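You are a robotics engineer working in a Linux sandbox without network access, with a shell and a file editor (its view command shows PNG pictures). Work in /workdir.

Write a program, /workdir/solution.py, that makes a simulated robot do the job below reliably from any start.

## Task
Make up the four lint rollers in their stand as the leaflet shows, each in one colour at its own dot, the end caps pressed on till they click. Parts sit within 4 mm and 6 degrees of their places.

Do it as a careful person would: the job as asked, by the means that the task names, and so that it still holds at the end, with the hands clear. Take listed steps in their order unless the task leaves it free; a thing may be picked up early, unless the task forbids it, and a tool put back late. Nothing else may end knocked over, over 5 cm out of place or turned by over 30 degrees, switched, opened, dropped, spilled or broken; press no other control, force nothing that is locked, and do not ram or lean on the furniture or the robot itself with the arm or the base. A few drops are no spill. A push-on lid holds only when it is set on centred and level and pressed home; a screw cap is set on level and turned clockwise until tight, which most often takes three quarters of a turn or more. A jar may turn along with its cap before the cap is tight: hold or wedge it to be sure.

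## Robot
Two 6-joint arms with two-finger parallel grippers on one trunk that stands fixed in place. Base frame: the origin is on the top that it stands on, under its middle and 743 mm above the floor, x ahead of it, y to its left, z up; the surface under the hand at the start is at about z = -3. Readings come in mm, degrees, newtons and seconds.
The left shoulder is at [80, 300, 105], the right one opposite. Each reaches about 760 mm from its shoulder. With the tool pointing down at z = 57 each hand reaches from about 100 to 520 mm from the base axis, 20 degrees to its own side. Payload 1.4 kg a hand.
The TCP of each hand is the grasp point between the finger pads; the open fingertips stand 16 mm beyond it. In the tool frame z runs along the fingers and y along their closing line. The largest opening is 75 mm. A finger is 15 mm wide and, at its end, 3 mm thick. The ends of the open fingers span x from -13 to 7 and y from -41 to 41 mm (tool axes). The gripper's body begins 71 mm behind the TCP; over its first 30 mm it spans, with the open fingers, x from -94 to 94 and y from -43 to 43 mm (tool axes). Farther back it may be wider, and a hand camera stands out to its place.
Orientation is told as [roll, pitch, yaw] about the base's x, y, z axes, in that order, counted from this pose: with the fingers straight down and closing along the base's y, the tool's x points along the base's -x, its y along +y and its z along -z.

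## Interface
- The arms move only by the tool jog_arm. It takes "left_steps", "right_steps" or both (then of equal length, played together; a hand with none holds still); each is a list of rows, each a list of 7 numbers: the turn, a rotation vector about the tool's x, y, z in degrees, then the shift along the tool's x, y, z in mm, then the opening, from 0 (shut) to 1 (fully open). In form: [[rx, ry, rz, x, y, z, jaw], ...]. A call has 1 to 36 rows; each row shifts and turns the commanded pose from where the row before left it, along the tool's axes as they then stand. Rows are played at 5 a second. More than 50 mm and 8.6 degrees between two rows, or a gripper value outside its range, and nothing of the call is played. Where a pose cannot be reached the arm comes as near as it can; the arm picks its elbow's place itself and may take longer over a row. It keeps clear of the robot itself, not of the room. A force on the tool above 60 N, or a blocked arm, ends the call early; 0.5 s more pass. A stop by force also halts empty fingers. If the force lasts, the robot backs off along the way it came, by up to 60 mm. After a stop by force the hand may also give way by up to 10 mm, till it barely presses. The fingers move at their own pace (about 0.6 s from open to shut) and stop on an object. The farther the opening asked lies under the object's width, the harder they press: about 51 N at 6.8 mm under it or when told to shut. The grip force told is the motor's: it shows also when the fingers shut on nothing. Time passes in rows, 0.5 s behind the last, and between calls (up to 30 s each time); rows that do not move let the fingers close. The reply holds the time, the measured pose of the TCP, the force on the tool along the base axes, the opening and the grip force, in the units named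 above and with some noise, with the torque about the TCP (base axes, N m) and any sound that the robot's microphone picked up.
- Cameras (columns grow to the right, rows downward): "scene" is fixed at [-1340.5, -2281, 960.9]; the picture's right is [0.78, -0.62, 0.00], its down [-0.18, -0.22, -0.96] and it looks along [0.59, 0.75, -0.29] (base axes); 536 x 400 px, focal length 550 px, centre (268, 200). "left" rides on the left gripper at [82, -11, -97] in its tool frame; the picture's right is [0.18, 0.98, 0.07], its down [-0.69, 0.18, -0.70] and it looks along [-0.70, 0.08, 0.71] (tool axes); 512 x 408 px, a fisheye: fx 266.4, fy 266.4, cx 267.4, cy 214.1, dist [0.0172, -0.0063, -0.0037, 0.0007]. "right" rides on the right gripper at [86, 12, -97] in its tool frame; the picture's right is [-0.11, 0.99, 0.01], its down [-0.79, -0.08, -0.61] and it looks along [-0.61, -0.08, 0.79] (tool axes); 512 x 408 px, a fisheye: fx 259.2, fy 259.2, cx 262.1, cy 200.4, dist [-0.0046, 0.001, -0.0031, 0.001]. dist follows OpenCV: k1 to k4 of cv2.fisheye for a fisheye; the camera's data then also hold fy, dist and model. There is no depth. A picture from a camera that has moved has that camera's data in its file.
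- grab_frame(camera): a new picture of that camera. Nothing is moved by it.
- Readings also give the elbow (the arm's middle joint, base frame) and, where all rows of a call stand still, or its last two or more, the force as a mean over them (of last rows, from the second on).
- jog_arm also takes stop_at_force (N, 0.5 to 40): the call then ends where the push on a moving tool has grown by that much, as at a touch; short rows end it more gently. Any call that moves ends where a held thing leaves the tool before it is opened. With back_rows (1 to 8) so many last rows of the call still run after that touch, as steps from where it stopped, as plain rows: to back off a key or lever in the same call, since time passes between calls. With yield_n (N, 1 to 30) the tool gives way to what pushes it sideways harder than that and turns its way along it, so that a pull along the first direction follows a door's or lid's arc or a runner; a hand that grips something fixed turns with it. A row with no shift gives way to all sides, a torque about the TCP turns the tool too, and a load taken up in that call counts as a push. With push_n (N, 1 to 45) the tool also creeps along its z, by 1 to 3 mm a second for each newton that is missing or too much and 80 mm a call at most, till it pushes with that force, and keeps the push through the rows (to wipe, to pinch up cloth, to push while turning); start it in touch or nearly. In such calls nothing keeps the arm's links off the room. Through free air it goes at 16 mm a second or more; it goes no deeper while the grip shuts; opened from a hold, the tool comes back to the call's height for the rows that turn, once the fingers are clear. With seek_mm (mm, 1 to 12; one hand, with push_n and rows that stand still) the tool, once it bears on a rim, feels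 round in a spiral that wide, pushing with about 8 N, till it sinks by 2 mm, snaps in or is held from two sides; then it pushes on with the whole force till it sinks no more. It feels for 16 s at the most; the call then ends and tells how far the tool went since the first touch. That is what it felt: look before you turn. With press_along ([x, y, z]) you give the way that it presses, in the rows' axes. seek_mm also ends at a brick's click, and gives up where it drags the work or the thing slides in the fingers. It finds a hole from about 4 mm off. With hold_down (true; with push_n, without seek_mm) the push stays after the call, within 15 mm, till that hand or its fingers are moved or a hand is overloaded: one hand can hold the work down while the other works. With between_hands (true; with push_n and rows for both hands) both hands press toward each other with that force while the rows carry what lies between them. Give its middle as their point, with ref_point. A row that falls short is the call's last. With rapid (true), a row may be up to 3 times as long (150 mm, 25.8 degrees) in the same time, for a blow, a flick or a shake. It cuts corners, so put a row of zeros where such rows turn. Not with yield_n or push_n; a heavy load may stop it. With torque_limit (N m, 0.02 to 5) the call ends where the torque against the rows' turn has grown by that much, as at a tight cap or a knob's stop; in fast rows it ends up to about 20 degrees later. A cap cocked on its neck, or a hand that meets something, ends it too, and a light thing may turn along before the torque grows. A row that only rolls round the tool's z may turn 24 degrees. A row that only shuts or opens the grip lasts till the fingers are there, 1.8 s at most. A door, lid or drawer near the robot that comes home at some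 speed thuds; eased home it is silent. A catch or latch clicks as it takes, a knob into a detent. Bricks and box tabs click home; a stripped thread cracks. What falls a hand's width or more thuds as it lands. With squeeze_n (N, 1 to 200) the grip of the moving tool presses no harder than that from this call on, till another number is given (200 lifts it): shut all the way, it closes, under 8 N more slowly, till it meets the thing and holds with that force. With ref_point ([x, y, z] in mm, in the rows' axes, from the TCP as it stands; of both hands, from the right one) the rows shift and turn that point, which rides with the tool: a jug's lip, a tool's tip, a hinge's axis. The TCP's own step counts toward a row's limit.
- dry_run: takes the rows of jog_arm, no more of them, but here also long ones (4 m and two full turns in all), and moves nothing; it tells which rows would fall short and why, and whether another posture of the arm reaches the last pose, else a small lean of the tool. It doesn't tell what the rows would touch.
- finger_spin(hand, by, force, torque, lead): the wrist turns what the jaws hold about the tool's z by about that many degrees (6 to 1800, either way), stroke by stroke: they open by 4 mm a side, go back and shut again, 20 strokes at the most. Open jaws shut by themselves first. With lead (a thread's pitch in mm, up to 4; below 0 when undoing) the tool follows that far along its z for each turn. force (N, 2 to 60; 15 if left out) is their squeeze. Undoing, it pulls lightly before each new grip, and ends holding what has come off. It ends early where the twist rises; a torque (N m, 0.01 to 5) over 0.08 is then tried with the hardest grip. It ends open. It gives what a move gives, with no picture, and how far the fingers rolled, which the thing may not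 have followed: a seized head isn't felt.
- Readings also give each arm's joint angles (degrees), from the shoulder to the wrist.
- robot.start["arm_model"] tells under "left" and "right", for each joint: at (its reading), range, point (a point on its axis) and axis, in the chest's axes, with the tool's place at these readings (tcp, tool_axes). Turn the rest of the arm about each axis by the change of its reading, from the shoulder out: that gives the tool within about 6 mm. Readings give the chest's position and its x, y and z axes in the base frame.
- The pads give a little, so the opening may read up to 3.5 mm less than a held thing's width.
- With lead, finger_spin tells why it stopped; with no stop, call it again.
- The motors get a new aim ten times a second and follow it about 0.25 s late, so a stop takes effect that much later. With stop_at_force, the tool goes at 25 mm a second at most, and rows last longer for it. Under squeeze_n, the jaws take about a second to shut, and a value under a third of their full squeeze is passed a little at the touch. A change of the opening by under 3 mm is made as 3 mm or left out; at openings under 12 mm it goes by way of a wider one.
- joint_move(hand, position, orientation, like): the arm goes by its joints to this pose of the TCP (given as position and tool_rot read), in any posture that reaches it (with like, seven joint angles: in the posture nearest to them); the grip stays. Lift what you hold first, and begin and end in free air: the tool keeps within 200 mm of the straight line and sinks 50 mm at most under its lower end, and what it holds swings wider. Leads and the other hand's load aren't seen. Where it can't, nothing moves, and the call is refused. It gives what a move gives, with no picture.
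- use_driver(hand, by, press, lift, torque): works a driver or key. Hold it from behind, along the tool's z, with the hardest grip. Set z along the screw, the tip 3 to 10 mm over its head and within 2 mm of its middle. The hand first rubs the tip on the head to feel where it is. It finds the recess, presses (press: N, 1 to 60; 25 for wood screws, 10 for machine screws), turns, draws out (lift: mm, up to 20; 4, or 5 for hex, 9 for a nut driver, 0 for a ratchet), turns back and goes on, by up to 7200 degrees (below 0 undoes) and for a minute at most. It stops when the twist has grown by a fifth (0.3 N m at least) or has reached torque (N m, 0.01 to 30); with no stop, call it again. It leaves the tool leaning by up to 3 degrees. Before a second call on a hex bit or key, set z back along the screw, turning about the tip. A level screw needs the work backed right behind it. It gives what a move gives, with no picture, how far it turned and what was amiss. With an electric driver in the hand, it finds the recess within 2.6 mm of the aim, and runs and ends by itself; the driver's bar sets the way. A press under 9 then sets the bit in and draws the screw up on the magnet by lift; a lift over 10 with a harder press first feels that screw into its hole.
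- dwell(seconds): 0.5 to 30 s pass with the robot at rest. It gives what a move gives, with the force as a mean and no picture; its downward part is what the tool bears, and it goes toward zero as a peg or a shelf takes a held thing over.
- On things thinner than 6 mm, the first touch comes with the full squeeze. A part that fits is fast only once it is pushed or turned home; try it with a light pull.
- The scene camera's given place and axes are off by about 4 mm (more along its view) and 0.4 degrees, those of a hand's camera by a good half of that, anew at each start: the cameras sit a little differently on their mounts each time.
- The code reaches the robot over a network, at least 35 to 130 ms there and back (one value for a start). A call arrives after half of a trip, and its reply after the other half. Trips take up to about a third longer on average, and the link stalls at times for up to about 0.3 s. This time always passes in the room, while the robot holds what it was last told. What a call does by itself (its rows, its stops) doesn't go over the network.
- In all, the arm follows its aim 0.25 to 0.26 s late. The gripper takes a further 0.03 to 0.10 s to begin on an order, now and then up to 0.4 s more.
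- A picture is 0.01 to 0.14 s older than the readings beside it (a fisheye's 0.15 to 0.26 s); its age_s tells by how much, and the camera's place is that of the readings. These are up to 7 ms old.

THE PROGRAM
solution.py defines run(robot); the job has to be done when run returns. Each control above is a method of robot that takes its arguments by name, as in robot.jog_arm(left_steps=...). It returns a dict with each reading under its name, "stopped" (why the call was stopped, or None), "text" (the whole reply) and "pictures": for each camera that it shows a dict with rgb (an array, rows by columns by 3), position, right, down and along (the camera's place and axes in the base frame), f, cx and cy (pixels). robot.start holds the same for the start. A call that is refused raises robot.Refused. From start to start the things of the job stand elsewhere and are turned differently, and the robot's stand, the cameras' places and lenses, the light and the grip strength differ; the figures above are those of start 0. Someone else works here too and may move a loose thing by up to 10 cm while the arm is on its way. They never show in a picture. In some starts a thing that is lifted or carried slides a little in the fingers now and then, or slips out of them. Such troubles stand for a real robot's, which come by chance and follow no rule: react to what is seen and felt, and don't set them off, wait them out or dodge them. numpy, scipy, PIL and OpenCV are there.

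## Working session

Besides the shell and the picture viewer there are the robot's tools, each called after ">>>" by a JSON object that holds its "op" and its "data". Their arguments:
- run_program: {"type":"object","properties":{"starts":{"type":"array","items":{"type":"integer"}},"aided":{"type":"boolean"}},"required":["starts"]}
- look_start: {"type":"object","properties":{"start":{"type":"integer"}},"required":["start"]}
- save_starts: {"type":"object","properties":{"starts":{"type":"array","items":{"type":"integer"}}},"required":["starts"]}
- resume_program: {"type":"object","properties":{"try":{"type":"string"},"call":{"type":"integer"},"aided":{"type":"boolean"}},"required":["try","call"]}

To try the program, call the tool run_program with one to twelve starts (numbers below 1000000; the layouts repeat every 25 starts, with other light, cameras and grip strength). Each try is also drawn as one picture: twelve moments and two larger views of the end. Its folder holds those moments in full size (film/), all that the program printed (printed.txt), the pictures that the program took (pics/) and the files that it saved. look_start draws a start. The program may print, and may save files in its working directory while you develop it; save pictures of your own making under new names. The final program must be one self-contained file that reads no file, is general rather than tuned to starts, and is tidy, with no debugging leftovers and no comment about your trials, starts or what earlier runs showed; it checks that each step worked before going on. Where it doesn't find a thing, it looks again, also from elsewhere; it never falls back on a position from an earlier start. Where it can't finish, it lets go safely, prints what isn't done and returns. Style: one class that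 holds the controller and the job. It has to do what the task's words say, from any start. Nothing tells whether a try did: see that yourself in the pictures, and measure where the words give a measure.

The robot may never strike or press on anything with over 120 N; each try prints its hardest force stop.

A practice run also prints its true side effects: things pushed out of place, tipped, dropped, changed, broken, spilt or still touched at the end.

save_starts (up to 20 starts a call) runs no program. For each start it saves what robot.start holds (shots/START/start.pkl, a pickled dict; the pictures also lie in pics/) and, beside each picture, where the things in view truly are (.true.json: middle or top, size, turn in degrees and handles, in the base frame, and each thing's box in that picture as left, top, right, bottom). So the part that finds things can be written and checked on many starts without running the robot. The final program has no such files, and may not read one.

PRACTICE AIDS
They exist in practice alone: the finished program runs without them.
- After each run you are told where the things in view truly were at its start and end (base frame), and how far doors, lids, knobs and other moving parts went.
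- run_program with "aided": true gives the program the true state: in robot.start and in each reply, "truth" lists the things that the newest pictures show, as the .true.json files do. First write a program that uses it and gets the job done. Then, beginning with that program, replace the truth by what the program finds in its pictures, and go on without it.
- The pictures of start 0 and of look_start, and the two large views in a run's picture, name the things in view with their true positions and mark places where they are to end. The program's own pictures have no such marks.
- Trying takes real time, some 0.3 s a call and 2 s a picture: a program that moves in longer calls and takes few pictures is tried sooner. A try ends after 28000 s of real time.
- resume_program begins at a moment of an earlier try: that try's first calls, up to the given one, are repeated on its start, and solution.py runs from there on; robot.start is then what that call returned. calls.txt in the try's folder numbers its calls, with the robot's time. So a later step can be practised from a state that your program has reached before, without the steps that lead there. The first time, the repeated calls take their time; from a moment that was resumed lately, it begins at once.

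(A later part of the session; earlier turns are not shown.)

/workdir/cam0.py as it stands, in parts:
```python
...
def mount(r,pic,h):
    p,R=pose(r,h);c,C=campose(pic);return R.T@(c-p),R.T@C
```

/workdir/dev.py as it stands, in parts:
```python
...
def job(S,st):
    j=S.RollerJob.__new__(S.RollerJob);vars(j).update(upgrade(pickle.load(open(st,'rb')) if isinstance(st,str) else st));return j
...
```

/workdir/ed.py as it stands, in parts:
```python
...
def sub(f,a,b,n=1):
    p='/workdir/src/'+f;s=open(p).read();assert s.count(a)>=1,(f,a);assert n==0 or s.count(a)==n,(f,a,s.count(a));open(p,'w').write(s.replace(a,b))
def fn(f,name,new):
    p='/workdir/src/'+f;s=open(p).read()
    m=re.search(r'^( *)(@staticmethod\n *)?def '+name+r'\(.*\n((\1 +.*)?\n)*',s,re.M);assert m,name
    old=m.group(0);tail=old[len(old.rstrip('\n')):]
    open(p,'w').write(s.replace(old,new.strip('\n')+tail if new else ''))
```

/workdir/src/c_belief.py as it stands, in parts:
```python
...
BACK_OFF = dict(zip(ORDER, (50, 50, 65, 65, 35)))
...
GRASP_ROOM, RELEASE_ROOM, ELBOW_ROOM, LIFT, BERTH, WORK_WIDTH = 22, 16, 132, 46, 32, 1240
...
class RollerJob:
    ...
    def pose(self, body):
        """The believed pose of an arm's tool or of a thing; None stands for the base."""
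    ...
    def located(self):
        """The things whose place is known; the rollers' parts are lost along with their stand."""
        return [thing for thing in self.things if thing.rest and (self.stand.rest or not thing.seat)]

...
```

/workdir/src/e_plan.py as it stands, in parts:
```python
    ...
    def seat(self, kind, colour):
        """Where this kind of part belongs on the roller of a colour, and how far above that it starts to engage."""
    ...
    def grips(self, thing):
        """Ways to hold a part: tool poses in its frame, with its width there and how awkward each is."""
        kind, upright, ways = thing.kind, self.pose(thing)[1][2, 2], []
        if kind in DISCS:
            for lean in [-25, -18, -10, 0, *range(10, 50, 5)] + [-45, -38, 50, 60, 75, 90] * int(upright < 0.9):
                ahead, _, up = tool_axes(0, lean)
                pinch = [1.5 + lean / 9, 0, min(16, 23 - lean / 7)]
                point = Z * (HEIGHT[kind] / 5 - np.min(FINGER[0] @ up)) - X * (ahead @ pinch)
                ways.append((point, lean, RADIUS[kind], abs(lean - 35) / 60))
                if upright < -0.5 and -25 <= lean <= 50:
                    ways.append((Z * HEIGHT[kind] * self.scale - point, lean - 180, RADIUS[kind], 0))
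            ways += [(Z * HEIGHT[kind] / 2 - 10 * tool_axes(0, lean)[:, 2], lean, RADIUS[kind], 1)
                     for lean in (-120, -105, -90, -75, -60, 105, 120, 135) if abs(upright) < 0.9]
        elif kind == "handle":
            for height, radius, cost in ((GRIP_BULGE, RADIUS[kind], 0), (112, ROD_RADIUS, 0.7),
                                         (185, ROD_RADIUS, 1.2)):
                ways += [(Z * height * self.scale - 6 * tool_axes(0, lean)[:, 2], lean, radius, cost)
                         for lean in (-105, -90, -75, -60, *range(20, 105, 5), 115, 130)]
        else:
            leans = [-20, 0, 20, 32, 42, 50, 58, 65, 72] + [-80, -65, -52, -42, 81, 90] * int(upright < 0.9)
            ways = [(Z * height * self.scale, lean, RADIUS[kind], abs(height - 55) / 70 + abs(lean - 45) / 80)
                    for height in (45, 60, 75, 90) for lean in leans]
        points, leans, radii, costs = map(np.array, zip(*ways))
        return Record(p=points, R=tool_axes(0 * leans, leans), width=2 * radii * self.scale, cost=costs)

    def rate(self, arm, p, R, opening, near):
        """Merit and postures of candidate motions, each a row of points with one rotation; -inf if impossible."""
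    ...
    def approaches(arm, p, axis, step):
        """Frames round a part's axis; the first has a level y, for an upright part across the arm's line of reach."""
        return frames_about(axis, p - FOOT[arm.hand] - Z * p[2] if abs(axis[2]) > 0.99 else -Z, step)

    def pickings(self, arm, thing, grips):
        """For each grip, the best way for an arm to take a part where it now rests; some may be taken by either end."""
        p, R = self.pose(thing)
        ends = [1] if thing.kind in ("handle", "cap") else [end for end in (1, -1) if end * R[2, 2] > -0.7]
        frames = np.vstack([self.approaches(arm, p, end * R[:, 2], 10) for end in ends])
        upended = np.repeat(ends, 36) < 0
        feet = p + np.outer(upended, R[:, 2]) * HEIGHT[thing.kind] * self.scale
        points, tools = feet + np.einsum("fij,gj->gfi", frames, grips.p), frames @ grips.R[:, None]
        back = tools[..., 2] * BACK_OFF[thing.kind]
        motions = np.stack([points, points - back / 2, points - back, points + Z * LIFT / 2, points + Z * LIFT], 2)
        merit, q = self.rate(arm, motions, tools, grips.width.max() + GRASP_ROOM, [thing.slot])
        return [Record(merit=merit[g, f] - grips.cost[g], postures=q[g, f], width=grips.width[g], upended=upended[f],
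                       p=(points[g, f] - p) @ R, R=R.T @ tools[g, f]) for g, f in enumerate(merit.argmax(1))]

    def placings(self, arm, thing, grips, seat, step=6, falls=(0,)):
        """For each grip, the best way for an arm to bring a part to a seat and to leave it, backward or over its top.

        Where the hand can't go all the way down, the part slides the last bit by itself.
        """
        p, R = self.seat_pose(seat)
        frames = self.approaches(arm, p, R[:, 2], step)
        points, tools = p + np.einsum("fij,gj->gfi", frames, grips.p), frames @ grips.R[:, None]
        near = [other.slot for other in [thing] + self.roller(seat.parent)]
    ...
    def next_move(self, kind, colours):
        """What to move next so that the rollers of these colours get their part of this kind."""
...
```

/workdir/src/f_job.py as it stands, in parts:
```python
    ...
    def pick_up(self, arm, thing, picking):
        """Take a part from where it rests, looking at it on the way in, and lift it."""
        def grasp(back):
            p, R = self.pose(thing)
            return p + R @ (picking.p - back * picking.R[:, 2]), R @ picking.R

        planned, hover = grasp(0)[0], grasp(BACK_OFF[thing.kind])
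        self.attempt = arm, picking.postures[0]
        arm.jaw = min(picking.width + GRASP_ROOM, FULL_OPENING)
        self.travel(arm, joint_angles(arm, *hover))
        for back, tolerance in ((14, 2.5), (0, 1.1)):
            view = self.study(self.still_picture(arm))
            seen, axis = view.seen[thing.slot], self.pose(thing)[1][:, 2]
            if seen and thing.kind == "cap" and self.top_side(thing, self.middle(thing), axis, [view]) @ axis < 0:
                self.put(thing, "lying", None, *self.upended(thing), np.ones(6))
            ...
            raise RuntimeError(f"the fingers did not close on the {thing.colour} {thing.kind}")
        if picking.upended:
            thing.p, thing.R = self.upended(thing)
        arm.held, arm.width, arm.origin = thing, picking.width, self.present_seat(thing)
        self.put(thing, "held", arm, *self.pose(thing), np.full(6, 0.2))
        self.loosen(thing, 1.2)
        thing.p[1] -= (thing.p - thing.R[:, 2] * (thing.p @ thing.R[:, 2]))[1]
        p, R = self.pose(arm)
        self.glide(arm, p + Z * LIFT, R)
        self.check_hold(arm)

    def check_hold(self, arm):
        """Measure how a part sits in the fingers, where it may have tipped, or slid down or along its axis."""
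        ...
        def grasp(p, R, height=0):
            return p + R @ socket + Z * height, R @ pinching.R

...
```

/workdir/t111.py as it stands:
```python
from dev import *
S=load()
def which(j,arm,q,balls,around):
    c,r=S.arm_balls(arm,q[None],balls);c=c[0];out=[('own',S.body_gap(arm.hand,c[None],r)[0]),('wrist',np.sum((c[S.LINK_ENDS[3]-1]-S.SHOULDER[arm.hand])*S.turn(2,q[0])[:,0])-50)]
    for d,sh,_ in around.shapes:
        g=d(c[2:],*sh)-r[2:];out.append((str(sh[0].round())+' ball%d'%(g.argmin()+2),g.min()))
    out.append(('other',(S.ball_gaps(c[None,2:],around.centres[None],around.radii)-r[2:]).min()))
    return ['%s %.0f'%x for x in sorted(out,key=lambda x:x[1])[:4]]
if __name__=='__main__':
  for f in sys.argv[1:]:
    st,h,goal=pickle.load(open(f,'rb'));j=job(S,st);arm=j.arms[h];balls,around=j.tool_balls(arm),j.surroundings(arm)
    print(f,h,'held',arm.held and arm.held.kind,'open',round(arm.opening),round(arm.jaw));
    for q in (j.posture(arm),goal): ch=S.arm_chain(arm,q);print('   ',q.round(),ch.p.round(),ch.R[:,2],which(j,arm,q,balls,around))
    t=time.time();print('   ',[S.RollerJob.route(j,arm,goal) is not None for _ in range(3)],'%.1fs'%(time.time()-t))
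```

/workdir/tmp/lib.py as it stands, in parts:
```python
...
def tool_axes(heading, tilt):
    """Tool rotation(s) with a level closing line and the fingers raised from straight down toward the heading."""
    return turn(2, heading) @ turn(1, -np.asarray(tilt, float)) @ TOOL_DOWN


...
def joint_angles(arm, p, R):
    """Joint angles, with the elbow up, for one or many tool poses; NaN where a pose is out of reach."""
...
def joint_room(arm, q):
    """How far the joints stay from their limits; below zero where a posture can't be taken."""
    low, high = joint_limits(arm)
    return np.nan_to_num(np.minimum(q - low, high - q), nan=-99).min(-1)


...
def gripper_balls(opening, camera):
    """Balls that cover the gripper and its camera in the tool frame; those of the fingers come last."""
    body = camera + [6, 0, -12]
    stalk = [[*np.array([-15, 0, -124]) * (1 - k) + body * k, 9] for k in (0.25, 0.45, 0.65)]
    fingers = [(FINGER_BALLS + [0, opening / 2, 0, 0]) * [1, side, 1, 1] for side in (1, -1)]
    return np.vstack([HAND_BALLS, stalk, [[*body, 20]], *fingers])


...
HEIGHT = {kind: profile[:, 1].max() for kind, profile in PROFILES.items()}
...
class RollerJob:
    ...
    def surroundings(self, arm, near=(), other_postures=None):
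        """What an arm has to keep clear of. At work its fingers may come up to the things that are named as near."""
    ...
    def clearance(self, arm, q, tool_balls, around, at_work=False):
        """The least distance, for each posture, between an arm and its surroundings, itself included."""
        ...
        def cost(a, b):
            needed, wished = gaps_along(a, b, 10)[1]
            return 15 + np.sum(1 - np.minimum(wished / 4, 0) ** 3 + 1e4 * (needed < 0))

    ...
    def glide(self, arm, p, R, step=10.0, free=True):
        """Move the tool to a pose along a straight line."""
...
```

```bash
cd /workdir && sed -n 1,260p src/c_belief.py
```

```text
# ---------------------------------------------------------------------------------------------------- the job

# The filter holds both arms' errors, the bench's height, the kit's scale and then six values for each thing.
BENCH, SCALE = 2 * len(ARM_ERRORS), 2 * len(ARM_ERRORS) + 1

# How much a thing may shift and turn when it is brushed, by how it rests.
GIVE = {"standing": [2, 2, 0.02, 0.02, 0.02, 0.7], "lying": [2, 2, 0.7, 0.7, 0.7, 1.5],
        "held": [1.5, 0.3, 1.5, 0.5, 3, 0.5], "socketed": [0.5, 0.5, 0.05, 0.8, 0.8, 0],
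        "threaded": [0.5, 0.5, 0.1, 0.5, 0.5, 0]}
LANDING = {"standing": [1.5, 1.5, 9, 0.02, 0.02, 0], "lying": [3, 3, 2, 1.5, 1.5, 2],
           "socketed": [0.8, 0.8, 2, 1.2, 1.2, 0], "threaded": [0.6, 0.6, 2, 0.5, 0.5, 0]}

# For each kind of part, in the leaflet's order: the height of its seat, how far above that it starts to engage, how
# much lower it is surely in, how much higher it arrives, how well it has to be lined up, how far it may slide down by
# itself, how far the fingers back off from it, how hard they hold it and what it weighs.
ORDER = ("handle", "ring", "core", "refill", "cap")
DISCS, TUBES = ("ring", "cap"), ("core", "refill")
SEAT_HEIGHT = dict(zip(ORDER, (11.8, 91, 101.5, 101.3, 205.2)))
ENTRY = dict(zip(ORDER, (29.4, 120, 109.5, 99.9, 5.8)))
ENTERED = dict(zip(ORDER, (6.8, 4.5, 4.5, 4.5, 2.4)))
ARRIVAL = dict(zip(ORDER, (22, 22, 18, 28, 18)))
LINE_UP = dict(zip(ORDER, (1.2, 1.1, 1.1, 0.7, 0.9)))
SLIDES = dict(zip(ORDER, ([0, 10, 16], [10, 20, 30, 40, 50, 65, 80], [0, 20, 40, 60], [0, 20, 40, 60], [0])))
BACK_OFF = dict(zip(ORDER, (50, 50, 65, 65, 35)))
SQUEEZE = dict(zip(ORDER, (35, 30, 25, 18, 30)))
WEIGHT = dict(zip(ORDER, (0.3, 0.12, 0.3, 0.3, 0.12)))

# The forces with which a cap is pushed, one after the other, till it clicks.
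PUSHES = np.arange(4, 53, 4.0)

# How much wider than a part the jaws open to take it and to leave it, how far from its column an arm can work, how
# high a part is lifted, how far a travelling arm likes to keep from things, and the width of the robot's workplace.
GRASP_ROOM, RELEASE_ROOM, ELBOW_ROOM, LIFT, BERTH, WORK_WIDTH = 22, 16, 132, 46, 32, 1240

# The merit above which a move is easy, and after how many setbacks or steps the job is given up.
EASY, SETBACKS, MOST_STEPS = 2.2, 16, 70

# The first pictures: the arm's swing to its own side, the tool's reach and height, its tilt and its turn.
SURVEY = ((0, 310, 160, 0, 15), (33, 290, 160, 0, -20), (35, 185, 160, 0, 5), (-3, 175, 160, 0, 15),
          (-42, 175, 160, 0, 0), (-72, 200, 160, 0, -10), (-70, 300, 160, 0, -15), (-58, 370, 165, 5, 25),
          (-38, 280, 160, 0, -15), (-30, 270, 225, 22, 10), (-24, 380, 170, 8, 20))
SEARCH = [(x, y, 0) for y in (120, 280, -30, -190, 400, -380, -540) for x in (120, 280, 440, 590)
          if x < 500 or y > 0]

# Directions in the tool frame in which a hand camera sees past its own fingers.
GLANCES = unit(np.array([[-0.45, 0, 1], [-0.45, -0.45, 1], [-0.45, 0.45, 1], [-0.9, 0, 1]]))


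class RollerJob:
    """Controls both arms, keeps track of the parts and makes up the rollers."""

    def __init__(self, robot):
        self.robot = robot
        self.reading = robot.start
        self.random = np.random.default_rng(0)
        self.arms = {}
        for index, hand in enumerate(SIDE):
            p, R = self.read_pose(hand)
            picture = robot.start["pictures"][hand]
            axes = Rotation.from_matrix(np.column_stack([picture[key] for key in ("right", "down", "along")]))
            self.arms[hand] = Record(
                kind="arm", hand=hand, slot=index * len(ARM_ERRORS), errors=ARM_ERRORS.copy(), held=None,
                mount=(R.T @ (picture["position"] - p), R.T @ axes.as_matrix()), q=joint_angles(AS_READ[hand], p, R),
                opening=FULL_OPENING, jaw=FULL_OPENING, aim=None, command=None, slack=np.zeros(6), watched=None,
                palettes=[], failures=[], lag=LAG.copy(), lag_covariance=LAG_SPREAD[:, None] ** 2 * np.eye(4),
                adrift=False, anchored_lag=None)
        self.bench, self.scale, self.clicked, self.attempt = -3.0, 1.0, False, None
        self.covariance = np.diag(np.r_[ARM_SPREAD, ARM_SPREAD, 6, 0.06] ** 2)
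        self.things, self.boxes, self.trays, self.stand = [], [], [], None
        self.bare, self.foreign = (np.full(BENCH_GRID.shape[:2], share, np.float32) for share in (UNSEEN, 0))

    # ------------------------------------------------------------------------------------------ what is believed

    def read_pose(self, hand):
        R = Rotation.from_euler("xyz", self.reading[hand + "_tool_rot"], degrees=True).as_matrix()
        return np.array(self.reading[hand + "_position"]), R @ TOOL_DOWN

    def take_reading(self, reading):
        """Adopt a reply's readings. What was known of an arm's errors in its last posture fades as it moves."""
        self.reading = reading
        for arm in self.arms.values():
            q = joint_angles(AS_READ[arm.hand], *self.read_pose(arm.hand))
            moved = np.where(np.abs(q - arm.q).max() > 0.15, q - arm.q, 0)
            kept, span = np.exp(-length(moved) / 10), slice(arm.slot + PLAY.start, arm.slot + STRAY.stop)
            arm.errors[PLAY.start:STRAY.stop] *= kept
            self.covariance[span] *= kept
            self.covariance[:, span] *= kept
            self.doubt(arm, np.sqrt(1 - kept ** 2))
            arm.slack = np.clip(arm.slack + moved / 0.13, -1, 1)
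            arm.q, arm.opening = q, reading[arm.hand + "_opening"]

    def doubt(self, arm, times):
        """Become less sure of the errors that an arm has in its present posture."""
        span = slice(arm.slot + PLAY.start, arm.slot + STRAY.stop)
        self.covariance[span, span] += np.diag(ARM_SPREAD[PLAY.start:STRAY.stop] * times) ** 2

    @staticmethod
    def error_weights(arm, q):
        """How much each of an arm's joint errors counts in a posture."""
        torques = gravity_torques(arm_chain(arm, q))
        backlash = np.clip(torques * [0, 0, 0, 16, 16, 16] - arm.slack, -1, 1)
        return np.array([np.ones(6), torques, backlash, np.ones(6)])

    def joint_errors(self, arm, q):
        return np.sum(self.error_weights(arm, q) * arm.errors[:PLAY.stop].reshape(4, 6), 0)

    def pose(self, body):
        """The believed pose of an arm's tool or of a thing; None stands for the base."""
        if body is None:
            return np.zeros(3), np.eye(3)
        if body.kind == "arm":
            chain = arm_chain(body, self.posture(body))
            return chain.p, chain.R
        p, R = self.pose(body.parent)
        return p + R @ body.p, R @ body.R

    @staticmethod
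    def camera_mount(arm):
        error = arm.errors[MOUNT]
        return arm.mount[0] + error[:3], rotation(error[3:]) @ arm.mount[1]

    def place_view(self, view):
        """Give a picture the believed pose of its camera."""
        (p, R), mount = self.pose(view.arm), self.camera_mount(view.arm)
        view.p, view.R = p + R @ mount[0], R @ mount[1]

    def sensitivity(self, body, point):
        """How a point on an arm's tool or on a thing shifts and turns with each value of the filter."""
        if body is None:
            return np.zeros((6, len(self.covariance)))
        if body.kind == "arm":
            M = self.sensitivity(None, point)
            jacobian = arm_jacobian(arm_chain(body, self.posture(body)), point)
            M[:, body.slot:body.slot + PLAY.stop] = np.tile(jacobian, 4) * self.error_weights(body, body.q).ravel()
            M[:3, body.slot + STRAY.start:body.slot + STRAY.stop] = np.eye(3)
            M[:, body.slot + BASE.start:body.slot + BASE.stop] = twist_map(SHOULDER[body.hand], np.eye(3), point)
            return M
        M = self.sensitivity(body.parent, point)
        M[:, body.slot:body.slot + 6] = twist_map(self.pose(body)[0], self.pose(body.parent)[1], point)
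        return M

    def seen_sensitivity(self, view, thing):
        """The same for a thing as a camera sees it, with the kit's scale as a seventh row."""
        point, mount = self.pose(thing)[0], view.arm.slot + MOUNT.start
        M = self.sensitivity(thing, point) - self.sensitivity(view.arm, point)
        M[:, mount:mount + 6] -= twist_map(view.p, self.pose(view.arm)[1], point)
        return np.vstack([M, np.eye(len(self.covariance))[SCALE]])

    def forget(self, slot, spread):
        span = slice(slot, slot + len(spread))
        self.covariance[span] = self.covariance[:, span] = 0
        self.covariance[span, span] = np.diag(np.square(spread))

    @staticmethod
    def give(thing):
        """The ways, as columns, in which a thing may shift and turn by itself; a held one turns about the TCP."""
        return twist_map(thing.p * (thing.rest != "held"), np.eye(3), thing.p) * GIVE[thing.rest]

    def loosen(self, thing, times=1.0):
        span = slice(thing.slot, thing.slot + 6)
        self.covariance[span, span] += self.give(thing) @ self.give(thing).T * times ** 2

    def surprise(self, H, miss, noise):
        return miss @ np.linalg.solve(H @ self.covariance @ H.T + noise, miss)

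    def correct(self, H, miss, noise):
        """One step of the Kalman filter."""
        gain = np.linalg.solve(H @ self.covariance @ H.T + noise, H @ self.covariance).T
        step = gain @ miss
        self.covariance -= gain @ H @ self.covariance
        self.covariance = (self.covariance + self.covariance.T) / 2
        self.bench += step[BENCH]
        self.scale += step[SCALE]
        for arm in self.arms.values():
            arm.errors += step[arm.slot:arm.slot + len(ARM_ERRORS)]
        for thing in self.things:
            thing.p = thing.p + step[thing.slot:thing.slot + 3]
            thing.R = rotation(step[thing.slot + 3:thing.slot + 6]) @ thing.R

    def put(self, thing, rest, parent, p, R, spread):
        """Believe that a thing rests this way on a parent, at about this pose in the base frame."""
        origin, axes = self.pose(parent)
        thing.rest, thing.parent, thing.p, thing.R, thing.missed = rest, parent, axes.T @ (p - origin), axes.T @ R, 0
        thing.seat, thing.home = None, False
        self.forget(thing.slot, spread)
        if rest == "standing":
            H = np.zeros((1, len(self.covariance)))
            H[0, thing.slot + 2], H[0, BENCH] = 1, -1
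            self.correct(H, np.array([self.bench - thing.p[2]]), np.array([[0.01]]))

    def add_thing(self, kind, colour):
        thing = Record(kind=kind, colour=colour, slot=len(self.covariance), rest=None, parent=None, p=np.zeros(3),
                       R=np.eye(3), seat=None, home=False, pressings=0, missed=0, last_place=None)
        self.covariance = np.pad(self.covariance, (0, 6))
        self.things.append(thing)
        return thing

    def located(self):
        """The things whose place is known; the rollers' parts are lost along with their stand."""
        return [thing for thing in self.things if thing.rest and (self.stand.rest or not thing.seat)]

    # ------------------------------------------------------------------------------------------ seeing

    def visible(self, view, thing, points):
        """Which points of a thing neither the robot nor another thing hides in a picture."""
        clear = sample(view.lit, pixels_of(view, points), cv2.INTER_NEAREST) > 0
        for arm in self.arms.values():
            p, R = self.pose(arm)
            for corners in gripper_pieces(arm.opening):
                clear &= ~hidden_by_piece(corners, (view.p - p) @ R, (points - p) @ R, 0 if thing is arm.held else 2)
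            balls = HAND_BALLS[:0] if arm is view.arm else gripper_balls(0, arm.mount[0])[:-2 * len(FINGER_BALLS)]
            centres, radii = arm_balls(arm, self.posture(arm)[None], balls)
            clear &= ~hidden_by_balls(centres[0], radii, view.p, points)
        for centre, R, half in self.boxes:
            eye, local = (view.p - centre) @ R + X * half, (points - centre) @ R + X * half
            crossing = eye + (local - eye) * eye[0] / (eye[0] - local[:, :1])
            clear &= (local[:, 0] * eye[0] > 0) | (np.abs(crossing) > half).any(1)
        for other in self.located():
            if other is not thing:
                p, R = self.pose(other)
                R = R / self.scale
                clear[clear] = ~hidden_by_thing(other, (view.p - p) @ R, (points[clear] - p) @ R)
        return clear

    def expected_edges(self, view, thing, change=np.zeros(7)):
        """The visible outline of a thing whose pose and scale are changed a little, and how it moves with them."""
        p, R = self.pose(thing)
        p, R, scale = p + change[:3], rotation(change[3:6]) @ R, self.scale + change[6]
        eye, rows = (view.p - p) @ R / scale, []
        for profile, place, tint in solids_of(thing):
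            spacing = max(1.6, length(eye - place - Z * profile[:, 1].mean()) * 3 / view.lens["f"])
            points, tangents, outward, creases = outline(profile, eye - place, spacing, tint == "grey")
            across = unit(np.cross(tangents, points + place - eye))
            across *= np.sign(np.sum(across * outward, 1))[:, None]
            open_view = ~hidden_by_thing(thing, eye, place + points + 0.15 * across)
            rows.append(np.column_stack([(points + place) @ R.T * scale + p, tangents @ R.T, across @ R.T, creases,
                                         np.full(len(points), TINTS.index(tint))])[open_view])
        rows = np.vstack(rows)
        whole = len(rows)
        rows = rows[self.visible(view, thing, rows[:, :3])]
        points = rows[:, :3]
        pixels = pixels_of(view, points)
        rates = np.stack([(pixels_of(view, points + 0.01 * axis) - pixels) / 0.01 for axis in (X, Y, Z)], -1)
        normals = unit(np.einsum("nij,nj->ni", rates, rows[:, 3:6]))[:, ::-1] * [1, -1]
        normals *= np.sign(np.einsum("ni,nij,nj->n", normals, rates, rows[:, 6:9]))[:, None]
        pull = np.einsum("ni,nij->nj", normals, rates)
        jacobian = np.column_stack([pull, np.cross(points - p, pull) * DEGREE, np.sum(pull * (points - p), 1) / scale])
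        tints = rows[:, 10].astype(int)
        return Record(points=points, pixels=pixels, normals=normals, jacobian=jacobian, creases=rows[:, 9] > 0,
                      tints=tints, dots=(tints != TINTS.index("grey")) & (thing is self.stand),
                      share=len(rows) / max(whole, 1))

    def fit_outline(self, view, thing, slack):
        """Lay a thing's outline onto a picture. Gives how much of it is found and what that measures; else None."""
        H = self.seen_sensitivity(view, thing)
        give = H[:, thing.slot:thing.slot + 6] @ self.give(thing) * slack
        values, vectors = np.linalg.eigh(H @ self.covariance @ H.T + give @ give.T)
        root = 1.5 * vectors * np.sqrt(np.maximum(values, 0))
        change = np.zeros(7)
        for attempt in range(4):
```

```bash
cd /workdir && cat runs/034_start24/printed.txt | cut -c1-200 | tail; wc -l runs/034_start24/calls.txt; cat > t122.py <<'E'
from t111 import *
j=job(S,'runs/040_start124/c0646.pkl')
t=[t for t in j.located() if t.kind=='core' and not t.seat][0]
p,R=j.pose(t);print(p)
Z=S.Z
for a in j.arms.values():
  for back,lift,room_ in ((65,46,22),(40,30,22),(30,15,14),(0,0,14)):
    out=[]
    around=j.surroundings(a,[t.slot],[]);balls=S.gripper_balls(38+room_,a.mount[0])
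    for h in (30,45,60,75,90,100):
      for lean in (-35,-20,-10,0,10,20,32,42,50,58,65,72,81,90):
        hd=np.arange(0,360,5);Rt=S.tool_axes(hd,lean+0*hd);pt=p+Z*h+0*Rt[...,2]
        b=Rt[...,2]*back
        m=np.stack([pt,pt-b/2,pt-b,pt+Z*lift/2,pt+Z*lift],1)
        q=S.joint_angles(a,m,Rt[:,None]);room=S.joint_room(a,q).min(-1)
        for i in np.flatnonzero(room>-6):
            g=j.clearance(a,q[i],balls,around,True)
            out.append((min(g.min(),room[i]*2),g.round(),round(room[i],1),h,lean,hd[i],q[i,g.argmin()].round()))
    out.sort(key=lambda x:-x[0])
    print(a.hand,back,lift,room_)
    for o in out[:4]: print('   ',*o[1:],which(j,a,o[-1],balls,around)[:3])
E
OMP_NUM_THREADS=1 timeout 500 python t122.py
```

```text
All four rollers are made up.
1094 runs/034_start24/calls.txt
[129.49 340.38   1.6 ]
left 65 46 22Traceback (most recent call last):
  File "/workdir/t122.py", line 21, in <module>
    for o in out[:4]: print('   ',*o[1:],which(j,a,o[-1],balls,around)[:3])
                                         ~~~~~^^^^^^^^^^^^^^^^^^^^^^^^
  File "/workdir/t111.py", line 7, in which
    out.append(('other',(S.ball_gaps(c[None,2:],around.centres[None],around.radii)-r[2:]).min()))
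                         ~~~~~~~~~~~^^^^^^^^^^^^^^^^^^^^^^^^^^^^^^^^^^^^^^^^^^^^^^
  File "/workdir/tmp/lib.py", line 262, in ball_gaps
    return (np.sqrt(np.abs(squares - 2 * points @ centres.transpose(0, 2, 1))) - radii).min(2)
           ~~~~~~~~~~~~~~~~~~~~~~~~~~~~~~~~~~~~~~~~~~~~~~~~~~~~~~~~~~~~~~~~~~~~~~~~~~~~~~~~^^^
    return umr_minimum(a, axis, None, out, keepdims, initial, where)
ValueError: zero-size array to reduction operation minimum which has no identity
```

```bash
cd /workdir && sed -i "s/^    out.append(('other',\(.*\)$/    if len(around.radii): out.append(('other',\1/" t111.py && OMP_NUM_THREADS=1 timeout 500 python t122.py; head -5 runs/034_start24/calls.txt | cut -c1-300; ls runs/034_start24 runs/034_start24/film
```

```text
[129.49 340.38   1.6 ]
left 65 46 22
    [-1. -0.  2. -0.  1.] -0.0 60 0 65 [ 42. -34.  53.  72.  -0. -24.] ['own -7', '[129. 340.   2.] ball31 8', '[ 60. 300.   0.] ball30 31']
    [-1.  7. 10.  2. -1.] -1.2 60 -10 65 [ 46. -23.  50.  73.   3. -19.] ['own -5', '[129. 340.   2.] ball31 8', '[ 60. 300.   0.] ball30 33']
    [-2.  4.  7. -1. -3.] -1.3 60 -10 70 [ 48. -25.  41.  84.   3. -22.] ['own -7', '[129. 340.   2.] ball42 7', '[ 60. 300.   0.] ball30 77']
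    [-2. -1.  2.  2.  7.] -2.1 75 10 60 [ 34. -44.  52.  74.  -5. -26.] ['own -6', '[129. 340.   2.] ball41 7', '[ 60. 300.   0.] ball30 46']
left 40 30 22
    [2. 5. 8. 3. 2.] 0.7 75 -10 60 [ 43. -24.  40.  84.   2. -16.] ['own -1', '[129. 340.   2.] ball42 7', '[ 60. 300.   0.] ball30 79']
    [ 2.  5.  5.  7. 10.] 0.7 90 10 55 [ 33. -44.  48.  77.  -4. -22.] ['own 1', '[129. 340.   2.] ball30 8', '[ 60. 300.   0.] ball30 63']
    [1. 3. 4. 3. 4.] 2.3 75 0 60 [ 40. -34.  49.  75.  -0. -20.] ['own -0', '[129. 340.   2.] ball30 7', '[ 60. 300.   0.] ball30 48']
    [ 2.  2.  3.  7. 12.] 0.5 90 20 55 [ 24. -53.  51.  76. -10. -29.] ['own -3', '[129. 340.   2.] ball30 8', '[ 60. 300.   0.] ball30 60']
left 30 15 14
    [4. 5. 5. 7. 9.] 1.3 100 20 55 [ 24. -53.  48.  78. -10. -29.] ['own 0', '[129. 340.   2.] ball30 4', '[ 60. 300.   0.] ball30 73']
    [3. 4. 4. 3. 4.] 1.2 90 0 60 [ 40. -34.  46.  78.  -0. -20.] ['own 0', '[129. 340.   2.] ball30 3', '[ 60. 300.   0.] ball30 62']
    [2. 4. 8. 2. 3.] 2.8 75 -10 60 [ 44. -23.  47.  77.   2. -16.] ['[129. 340.   2.] ball42 1', 'own 1', '[ 60. 300.   0.] ball30 47']
    [ 2.  7. 12.  4.  5.] 1.5 60 -35 70 [ 54.   3.  44.  78.   8. -13.] ['own -3', '[129. 340.   2.] ball42 3', '[ 60. 300.   0.] ball31 32']
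left 0 0 14
    [7. 7. 7. 7. 7.] 7.0 100 32 50 [  4. -63.  51.  79. -22. -41.] ['own 3', '[129. 340.   2.] ball32 4', 'wrist 55']
    [5. 5. 5. 5. 5.] 7.4 100 10 55 [ 33. -43.  46.  79.  -4. -22.] ['own -1', '[129. 340.   2.] ball42 4', '[ 60. 300.   0.] ball30 71']
    [5. 5. 5. 5. 5.] 5.1 100 32 55 [  0. -61.  51.  81. -26. -50.] ['own 1', '[129. 340.   2.] ball43 3', 'wrist 61']
    [5. 5. 5. 5. 5.] 4.1 75 -35 70 [ 54.   1.  42.  82.   8. -13.] ['own 1', '[129. 340.   2.] ball42 3', '[ 60. 300.   0.] ball31 47']
right 65 46 22
    [-25. -15. -15. -25. -24.] 6.3 90 90 135 [ 70.  61. -24. -39. -65.   2.] ['own -28', '[170. -42. 117.] ball6 -24', '[ 60. 300.   0.] ball32 -21']
    [-25. -10.  -5. -22. -25.] 6.3 100 90 135 [ 70.  60. -24. -38. -65.   2.] ['own -29', '[ 60. 300.   0.] ball31 -22', '[170. -42. 117.] ball6 -19']
    [-25. -10.  13. -25. -25.] 8.8 90 81 135 [ 71.  59. -31.  -9. -63. -16.] ['own -31', '[ 60. 300.   0.] ball33 -24', '[170. -42. 117.] ball6 -13']
    [-24.  -7.  -2. -25. -23.] 8.9 75 81 135 [ 71.  58. -32.  -8. -63. -16.] ['own -30', '[ 60. 300.   0.] ball33 -23', '[170. -42. 117.] ball6 -9']
right 40 30 22
    [-25. -18.  -6. -24. -23.] 8.8 100 90 135 [ 70.  60. -24. -38. -65.   2.] ['own -29', '[ 60. 300.   0.] ball31 -22', '[170. -42. 117.] ball6 -19']
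    [-25. -19. -15. -25. -23.] 8.9 90 90 135 [ 70.  60. -24. -37. -65.   2.] ['own -29', '[ 60. 300.   0.] ball30 -22', '[170. -42. 117.] ball6 -19']
    [-24. -15.  -6. -25. -25.] 11.1 75 81 135 [ 71.  59. -31.  -9. -63. -16.] ['own -31', '[ 60. 300.   0.] ball33 -24', '[170. -42. 117.] ball6 -13']
    [-25. -17.  -5. -25. -24.] 11.1 90 81 135 [ 71.  59. -31.  -9. -63. -16.] ['own -31', '[ 60. 300.   0.] ball33 -24', '[170. -42. 117.] ball6 -13']
right 30 15 14
    [-21. -16.  -9. -21. -21.] 12.0 100 81 135 [ 71.  58. -32.  -7. -63. -16.] ['own -27', '[ 60. 300.   0.] ball33 -20', '[170. -42. 117.] ball6 -9']
    [-21. -16. -10. -21. -21.] 9.8 100 90 135 [ 70.  60. -24. -37. -65.   2.] ['own -26', '[170. -42. 117.] ball6 -19', '[ 60. 300.   0.] ball32 -19']
    [-20. -14.  -8. -21. -21.] 12.0 75 81 135 [ 71.  59. -31.  -9. -63. -16.] ['own -27', '[ 60. 300.   0.] ball33 -20', '[170. -42. 117.] ball6 -13']
    [-21. -16.  -8. -21. -21.] 12.0 90 81 135 [ 71.  59. -31.  -9. -63. -16.] ['own -27', '[ 60. 300.   0.] ball33 -20', '[170. -42. 117.] ball6 -13']
right 0 0 14
    [-20. -20. -20. -20. -20.] 14.7 75 81 135 [ 71.  60. -29. -12. -63. -16.] ['own -26', '[ 60. 300.   0.] ball33 -20', '[170. -42. 117.] ball6 -18']
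    [-21. -21. -21. -21. -21.] 12.7 100 90 135 [ 70.  60. -24. -38. -65.   2.] ['own -25', '[170. -42. 117.] ball6 -19', '[ 60. 300.   0.] ball32 -18']
    [-21. -21. -21. -21. -21.] 14.6 100 81 135 [ 71.  58. -32.  -7. -63. -16.] ['own -27', '[ 60. 300.   0.] ball33 -20', '[170. -42. 117.] ball6 -9']
    [-21. -21. -21. -21. -21.] 14.6 90 81 135 [ 71.  59. -31.  -9. -63. -16.] ['own -27', '[ 60. 300.   0.] ball33 -20', '[170. -42. 117.] ball6 -13']
1 0.8 s joint_move
2 2.2 s jog_arm
3 3.0 s joint_move
4 4.5 s jog_arm
5 6.5 s jog_arm
runs/034_start24:
calls.txt
film
film.png
pics
printed.txt
solution.py

runs/034_start24/film:
00_0s.png
01_48s.png
02_85s.png
03_175s.png
04_247s.png
05_382s.png
06_529s.png
07_767s.png
08_901s.png
09_1109s.png
10_1300s.png
11_1559s.png
```

```bash
cd /workdir && cat > e1.py <<'E'
from ed import *
fn('e_plan.py','pickings','''    def pickings(self, arm, thing, grips):
        """For each grip, the best way for an arm to take a part where it now rests; some may be taken by either end.

        Where there is little room, more directions are tried, with a shorter way in and a lower lift.
        """
        p, R = self.pose(thing)
        ends = [1] if thing.kind in ("handle", "cap") else [end for end in (1, -1) if end * R[2, 2] > -0.7]
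        for step, share in ((10, 1), (5, 0.6)):
            frames = np.vstack([self.approaches(arm, p, end * R[:, 2], step) for end in ends])
            upended = np.repeat(ends, 360 // step) < 0
            feet = p + np.outer(upended, R[:, 2]) * HEIGHT[thing.kind] * self.scale
            points, tools = feet + np.einsum("fij,gj->gfi", frames, grips.p), frames @ grips.R[:, None]
            way_in, lift = share * BACK_OFF[thing.kind], LIFT if thing.seat else share * LIFT
            back, up = tools[..., 2] * way_in, Z * lift
            motions = np.stack([points, points - back / 2, points - back, points + up / 2, points + up], 2)
            merit, q = self.rate(arm, motions, tools, grips.width.max() + GRASP_ROOM, [thing.slot])
            if merit.max() > 0:
                break
        merit -= grips.cost[:, None] + 4 * (1 - share)
        return [Record(merit=merit[g, f], postures=q[g, f], width=grips.width[g], upended=upended[f], way_in=way_in,
                       lift=lift, p=(points[g, f] - p) @ R, R=R.T @ tools[g, f]) for g, f in enumerate(merit.argmax(1))]
''')
sub('e_plan.py','leans = [-20, 0, 20, 32, 42, 50, 58, 65, 72] + [-80','leans = [-20, -10, 0, 10, 20, 32, 42, 50, 58, 65, 72] + [-80')
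sub('f_job.py','grasp(0)[0], grasp(BACK_OFF[thing.kind])','grasp(0)[0], grasp(picking.way_in)')
sub('f_job.py','''        self.glide(arm, p + Z * LIFT, R)
        self.check_hold(arm)''','''        self.glide(arm, p + Z * picking.lift, R)
        self.check_hold(arm)''')
E
python e1.py && cat > t123.py <<'E'
from t111 import *
j=job(S,'runs/040_start124/c0646.pkl')
t0=time.time();m=j.next_move('core',['orange']);print(time.time()-t0,m.merit,m.arm.hand,m.seat.place,m.picking,m.placing.merit)
E
OMP_NUM_THREADS=1 timeout 500 python t123.py; grep -E 'MOVE|SETB|FOUND|!!|PRESS' runs/040_start114/log.txt | sed "s/array//g" | cut -c1-230 | head -90
```

```text
10.26661467552185 -1.084702122842554 left [370. 280.   0.] namespace(merit=np.float64(-2.3828456038707304), postures=array([[ 33.07, -43.54,  48.1 ,  76.85,  -4.02, -21.74],
       [ 32.24, -43.27,  43.57,  81.18,  -4.14, -22.56],
       [ 31.37, -42.67,  38.88,  85.33,  -4.27, -23.43],
       [ 33.03, -42.84,  44.73,  79.53,  -4.03, -21.78],
       [ 32.99, -42.02,  41.28,  82.16,  -4.03, -21.82]]), width=np.float64(37.912977296608766), upended=np.False_, way_in=39.0, lift=27.599999999999998, p=array([-0.  ,  0.  , 91.23]), R=array([[-0.56, -0.82,  0.1 ],
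       [-0.81,  0.57,  0.14],
       [-0.17, -0.  , -0.98]])) 2.2981434810281764
77 MOVE t=88 real=218 rhandle right ('handle', 'orange') merit 0.7 lean 80 h 111 slide 0 [ 265. -404.   23.] [ 74. -26.  70. -30.  42.  10.]
111 MOVE t=158 real=298 rhandle left ('handle', 'red') merit 3.8 lean 60 h 113 slide 0 [117. -10.  11.] [-71.  31.  -6.   5.   1.  -0.]
150 MOVE t=213 real=370 ohandle right ('handle', 'orange') merit 2.9 lean 80 h 111 slide 0 [ 265. -457.   24.] [ 74. -26.  70. -29.  42.  10.]
183 MOVE t=261 real=430 bhandle right ('handle', 'blue') merit 3.3 lean 75 h 66 slide 10 [ 254. -352.   24.] [ 74. -37.  75. -10.  56.  25.]
199   !! jog_arm stopped in row 5 (right hand): the held thing left the tool; the commanded pose is now the measured one
201 SETBACK stopped in row 5 (right hand): the held thing left the tool; the commanded pose is now the measured one ['carry_out', 'carry_out', 'set_down', 'travel', 'drive', 'drive', 'play', 'play']
210 FOUND ('bhandle', 'lying', ([ 384., -377.,   24.]), ([0.98, 0.18, 0.05]))
210 MOVE t=306 real=480 bhandle right ('handle', 'blue') merit 2.9 lean 80 h 111 slide 0 [ 289. -394.   19.] [ 21. -53.  78. -12. -41.  -8.]
237 SETBACK a pose is out of the right arm's reach ['carry_out', 'carry_out', 'set_down', 'engage', 'line_up', 'glide', 'glide']
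306 SETBACK the right arm was held up on its way ['search', 'search', 'look_at', 'viewpoint', 'travel']
324 FOUND ('ghandle', None)
381 FOUND ('ghandle', 'lying', ([ 387., -158.,   86.]), ([0.19, 0.55, 0.81]))
381 MOVE t=588 real=800 bhandle right ('handle', 'blue') merit 2.7 lean 75 h 66 slide 10 [ 291. -395.   13.] [ 78. -24.  65.   7.  68.  46.]
398 SETBACK the right arm was held up on its way ['carry_out', 'carry_out', 'set_down', 'travel']
429 FOUND ('gcap', 'lying', ([ 399., -221.,    8.]), ([-0.01, -0.  ,  1.  ]))
429 MOVE t=671 real=879 bhandle right ('handle', 'blue') merit 2.5 lean 75 h 66 slide 10 [ 291. -392.   13.] [ 71. -43.  78. -12.  47.  18.]
448 SETBACK the right arm was held up on its way ['carry_out', 'carry_out', 'set_down', 'travel']
458 MOVE t=717 real=925 bhandle right ('handle', 'blue') merit 2.5 lean 70 h 67 slide 0 [ 290. -384.   13.] [ 77. -16.  56.  26.  67.  64.]
476 SETBACK the right arm was held up on its way ['carry_out', 'carry_out', 'set_down', 'travel']
507 FOUND ('ghandle', None) ('ocap', None)
517 FOUND ('ghandle', 'lying', ([ 444., -130.,   19.]), ([0.8 , 0.59, 0.06])) ('ocap', None)
523 FOUND ('ocap', None)
558 FOUND ('ocap', 'standing', ([ 426., -102.,    8.]), ([0., 0., 1.]))
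558 MOVE t=867 real=1101 ghandle right [145.87 -87.74  18.28] merit -1.1 lean 85 h 65 slide 0 [ 365. -187.   15.] [ 101.  -25.   60.   53.    7. -109.]
563 SETBACK the green handle is not where it was ['carry_out', 'carry_out', 'pick_up']
581 FOUND ('ghandle', None) ('bring', None)
590 FOUND ('ghandle', None) ('bring', None)
629 SETBACK the right arm was held up on its way ['search', 'search', 'look_at', 'viewpoint', 'travel']
662 FOUND ('ghandle', None) ('bring', None)
686 FOUND ('ghandle', None) ('bring', None)
697 FOUND ('ghandle', None) ('bring', 'standing', ([353., -98.,   5.]), ([0., 0., 1.]))
864 SETBACK not found: green handle ['search', 'search']
864 FOUND GIVE UP ghandle
864 MOVE t=1431 real=1681 bhandle right ('handle', 'blue') merit 2.2 lean 85 h 110 slide 0 [ 290. -384.   13.] [ 81. -34.  75. -23.  71.  18.]
906 MOVE t=1488 real=1758 rring right ('ring', 'red') merit 2.2 lean 30 h 19 slide 40 [110.  65.  -1.] [  9. -35.  33.  62.  -0.  -1.]
958 FOUND ('grefill1', None) ('ocap', 'standing', ([ 487., -132.,    8.]), ([ 0., -0.,  1.]))
1028 FOUND ('grefill1', None)
1048 FOUND ('grefill1', None)
1106 FOUND ('grefill1', None)
1120 FOUND ('grefill1', 'standing', ([319.,  22.,  50.]), ([-0., -0.,  1.]))
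1120 MOVE t=1835 real=2102 oring right ('ring', 'orange') merit 2.4 lean 30 h 19 slide 40 [ 345. -266.   -0.] [ 52.  -5.  13.  53.  -8. -12.]
1155 MOVE t=1880 real=2149 bring right ('ring', 'blue') merit 3.5 lean 45 h 18 slide 10 [353. -98.  -1.] [ 44. -33.  46.  33.  -1.  -0.]
1169 SETBACK the hand does not get to the blue ring ['carry_out', 'carry_out', 'pick_up']
1182 FOUND ('grefill1', None)
1200 FOUND ('grefill1', None)
1227   !! jog_arm right hand out of reach, approached as far as the arm can: row 3 (row 3: the arm would meet the other arm; short by 11.0 mm and 1.0 degrees)
1230 SETBACK the right arm was held up on its way ['search', 'search', 'look_at', 'viewpoint', 'travel']
1249 FOUND ('grefill1', None)
1277 FOUND ('grefill1', None)
1288 FOUND ('grefill1', 'standing', ([332.,  48.,  50.]), ([-0., -0.,  1.]))
1288 MOVE t=2103 real=2364 bring right ('ring', 'blue') merit 3.1 lean 45 h 18 slide 10 [353. -98.  -1.] [ 44. -34.  46.  33.  -1.  -0.]
1302 SETBACK the hand does not get to the blue ring ['carry_out', 'carry_out', 'pick_up']
1302 MOVE t=2128 real=2401 bring right ('ring', 'blue') merit 3.0 lean 45 h 18 slide 10 [353. -98.  -1.] [ 44. -33.  46.  33.  -1.  -0.]
1331   !! jog_arm heard: thud stopped in row 3 (right hand): the held thing left the tool; the commanded pose is now the measured one
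1333 SETBACK stopped in row 3 (right hand): the held thing left the tool; the commanded pose is now the measured one ['carry_out', 'carry_out', 'set_down', 'engage', 'glide', 'glide', 'drive', 'drive', 'play', 'play']
1351 FOUND ('bring', None) ('grefill1', 'standing', ([320., 151.,  50.]), ([ 0., -0.,  1.])) ('rcap', None)
1566 SETBACK not found: blue ring, red cap ['search', 'search']
1566 FOUND GIVE UP bring
1566 FOUND GIVE UP rcap
1566 MOVE t=2514 real=2744 gcore3 left ('core', 'orange') merit 4.4 lean 42 h 59 slide 0 [567. 119.  -1.] [-59.  -3.  16.  36.   1.   0.]
1607 MOVE t=2572 real=2817 grefill3 left ('refill', 'orange') merit 4.4 lean 42 h 59 slide 0 [466. 176.  -1.] [-59.  -3.  15.  36.   1.   0.]
1650 MOVE t=2632 real=2905 ocap right ('cap', 'orange') merit 4.3 lean 35 h 20 slide 0 [ 486. -132.   -1.] [54. -7. -0. 62. -1. -0.]
1684 PRESS orange
1697   !! jog_arm heard: snap
```

```bash
cd /workdir && awk '$1>=183 && $1<=330' runs/040_start114/log.txt | sed "s/array//g" | cut -c1-200
```

```text
183   look right seen 10 missed grefill0
183     over mouth -29.5 [0.26 0.56]
183     over mouth -29.5 [0.26 0.56]
183  placed -0.6801490929329795 [ 0.26  0.56 -0.  ] tilt 0.1
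183 MOVE t=261 real=430 bhandle right ('handle', 'blue') merit 3.3 lean 75 h 66 slide 10 [ 254. -352.   24.] [ 74. -37.  75. -10.  56.  25.]
189   look right seen 7 missed
190    glide [ 323.1 -345.2   42.9] err [ 1.   0.9 -0.6] F [-0.4, 0.8, 0.2]
192   look right seen 6 missed
193    glide [ 319.5 -345.5   29.4] err [-0.6  0.4 -1.3] F [-0.9, -0.4, 0.9]
194    glide [ 319.5 -345.5   29.4] err [-0.8  0.3 -1. ] F [-3.7, 1.2, 0.3]
195  jaws [ 0 35] 25.9 30.1
196    glide [ 318.7 -345.5   74.6] err [-0.1 -0.  -0.7] F [0.5, -0.2, -1.9]
198   look right seen 8 missed ('| held', True) [61.84 -0.02 23.43] [-0.96  0.   -0.28]
199   !! jog_arm stopped in row 5 (right hand): the held thing left the tool; the commanded pose is now the measured one
201 SETBACK stopped in row 5 (right hand): the held thing left the tool; the commanded pose is now the measured one ['carry_out', 'carry_out', 'set_down', 'travel', 'drive', 'drive', 'play', 'play']
204   look right seen 8 missed
207   look right seen 5 missed
210   look right seen 3 missed
210 FOUND ('bhandle', 'lying', ([ 384., -377.,   24.]), ([0.98, 0.18, 0.05]))
210 MOVE t=306 real=480 bhandle right ('handle', 'blue') merit 2.9 lean 80 h 111 slide 0 [ 289. -394.   19.] [ 21. -53.  78. -12. -41.  -8.]
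214   look right seen 4 missed
215    glide [ 399.9 -374.4   44. ] err [-0.  -0.4 -0.4] F [4.6, -1.0, -0.5]
217   look right seen 4 missed
218    glide [ 398.3 -374.8   29.9] err [-1.5  0.6  1.2] F [4.9, 0.2, 3.3]
219    glide [ 398.3 -374.8   29.9] err [-1.9  0.4  1.1] F [1.4, -0.8, 1.7]
220    glide [ 398.3 -374.8   29.9] err [-1.6  1.2  0.9] F [2.3, 0.0, 2.8]
221    glide [ 398.3 -374.8   29.9] err [-1.7  0.2  1.4] F [1.5, 0.3, 1.8]
222    glide [ 398.3 -374.8   29.9] err [-1.5  0.9  1.2] F [2.2, 0.0, 2.7]
223    glide [ 398.3 -374.8   29.9] err [-1.7  0.1  1.1] F [2.1, 0.7, 2.6]
224  jaws [ 0 35] 13.2 32.2
225    glide [ 397.1 -376.6   76.7] err [ 4.   0.2 -6.3] F [-0.1, 0.7, -4.1]
227   look right seen 3 missed ghandle ('| held', True) [103.77  -1.13  32.29] [-0.98  0.03 -0.22]
233   look right seen 3 missed gcore3 grefill2 grefill1 ('| held', True) [107.07  -0.08   2.49] [-1.    0.02  0.02]
234    glide [ 251.1 -113.3  156. ] err [-0.   2.9  5. ] F [-2.8, 0.9, 0.9]
236   look right seen 1 missed ('| held', True) [100.47  -5.95 -31.15] [-0.95  0.07  0.31]
237   look left seen 13 missed bhandle ('| held', False) [100.45  -5.95 -31.14] [-0.95  0.07  0.31]
237 SETBACK a pose is out of the right arm's reach ['carry_out', 'carry_out', 'set_down', 'engage', 'line_up', 'glide', 'glide']
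242   look right seen 3 missed ghandle ('| held', True) [ 99.37   0.19 -31.85] [-0.95  0.    0.31]
242     over mouth 24.2 [-0.77  3.38]
243    glide [ 392.3 -376.4   23.5] err [ 1.  -0.7 -0.1] F [-1.7, -0.8, 2.2]
244  jaws [25.41] 25.1 0.0
245    glide [ 375.8 -379.7   69.7] err [-0.3  1.9 -0.5] F [1.2, 0.5, -2.4]
247   look left seen 13 missed
248   look right seen 3 missed ghandle
248     over mouth -2.3 [-0.07 -0.59]
251   look right seen 3 missed ghandle
254   look right seen 3 missed
257   look right seen 3 missed
260   look right seen 0 missed
263   look right seen 2 missed
266   look right seen 5 missed
269   look right seen 0 missed
272   look right seen 6 missed
275   look right seen 3 missed ohandle bring gcore2 grefill2 grefill3 grefill0 grefill1
278   look left seen 10 missed
281   look left seen 9 missed
284   look left seen 3 missed
288   look right seen 2 missed
293   look right seen 13 missed
296   look left seen 9 missed
299   look left seen 2 missed
302   look left seen 13 missed
306 SETBACK the right arm was held up on its way ['search', 'search', 'look_at', 'viewpoint', 'travel']
309   look right seen 12 missed bring grefill1 gcap
314   look right seen 1 missed
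318   look right seen 5 missed
321   look left seen 7 missed bstand oring gcap
324   look right seen 2 missed bring grefill0 grefill1 ocap
324 FOUND ('ghandle', None)
327   look right seen 0 missed
330   look right seen 3 missed
```

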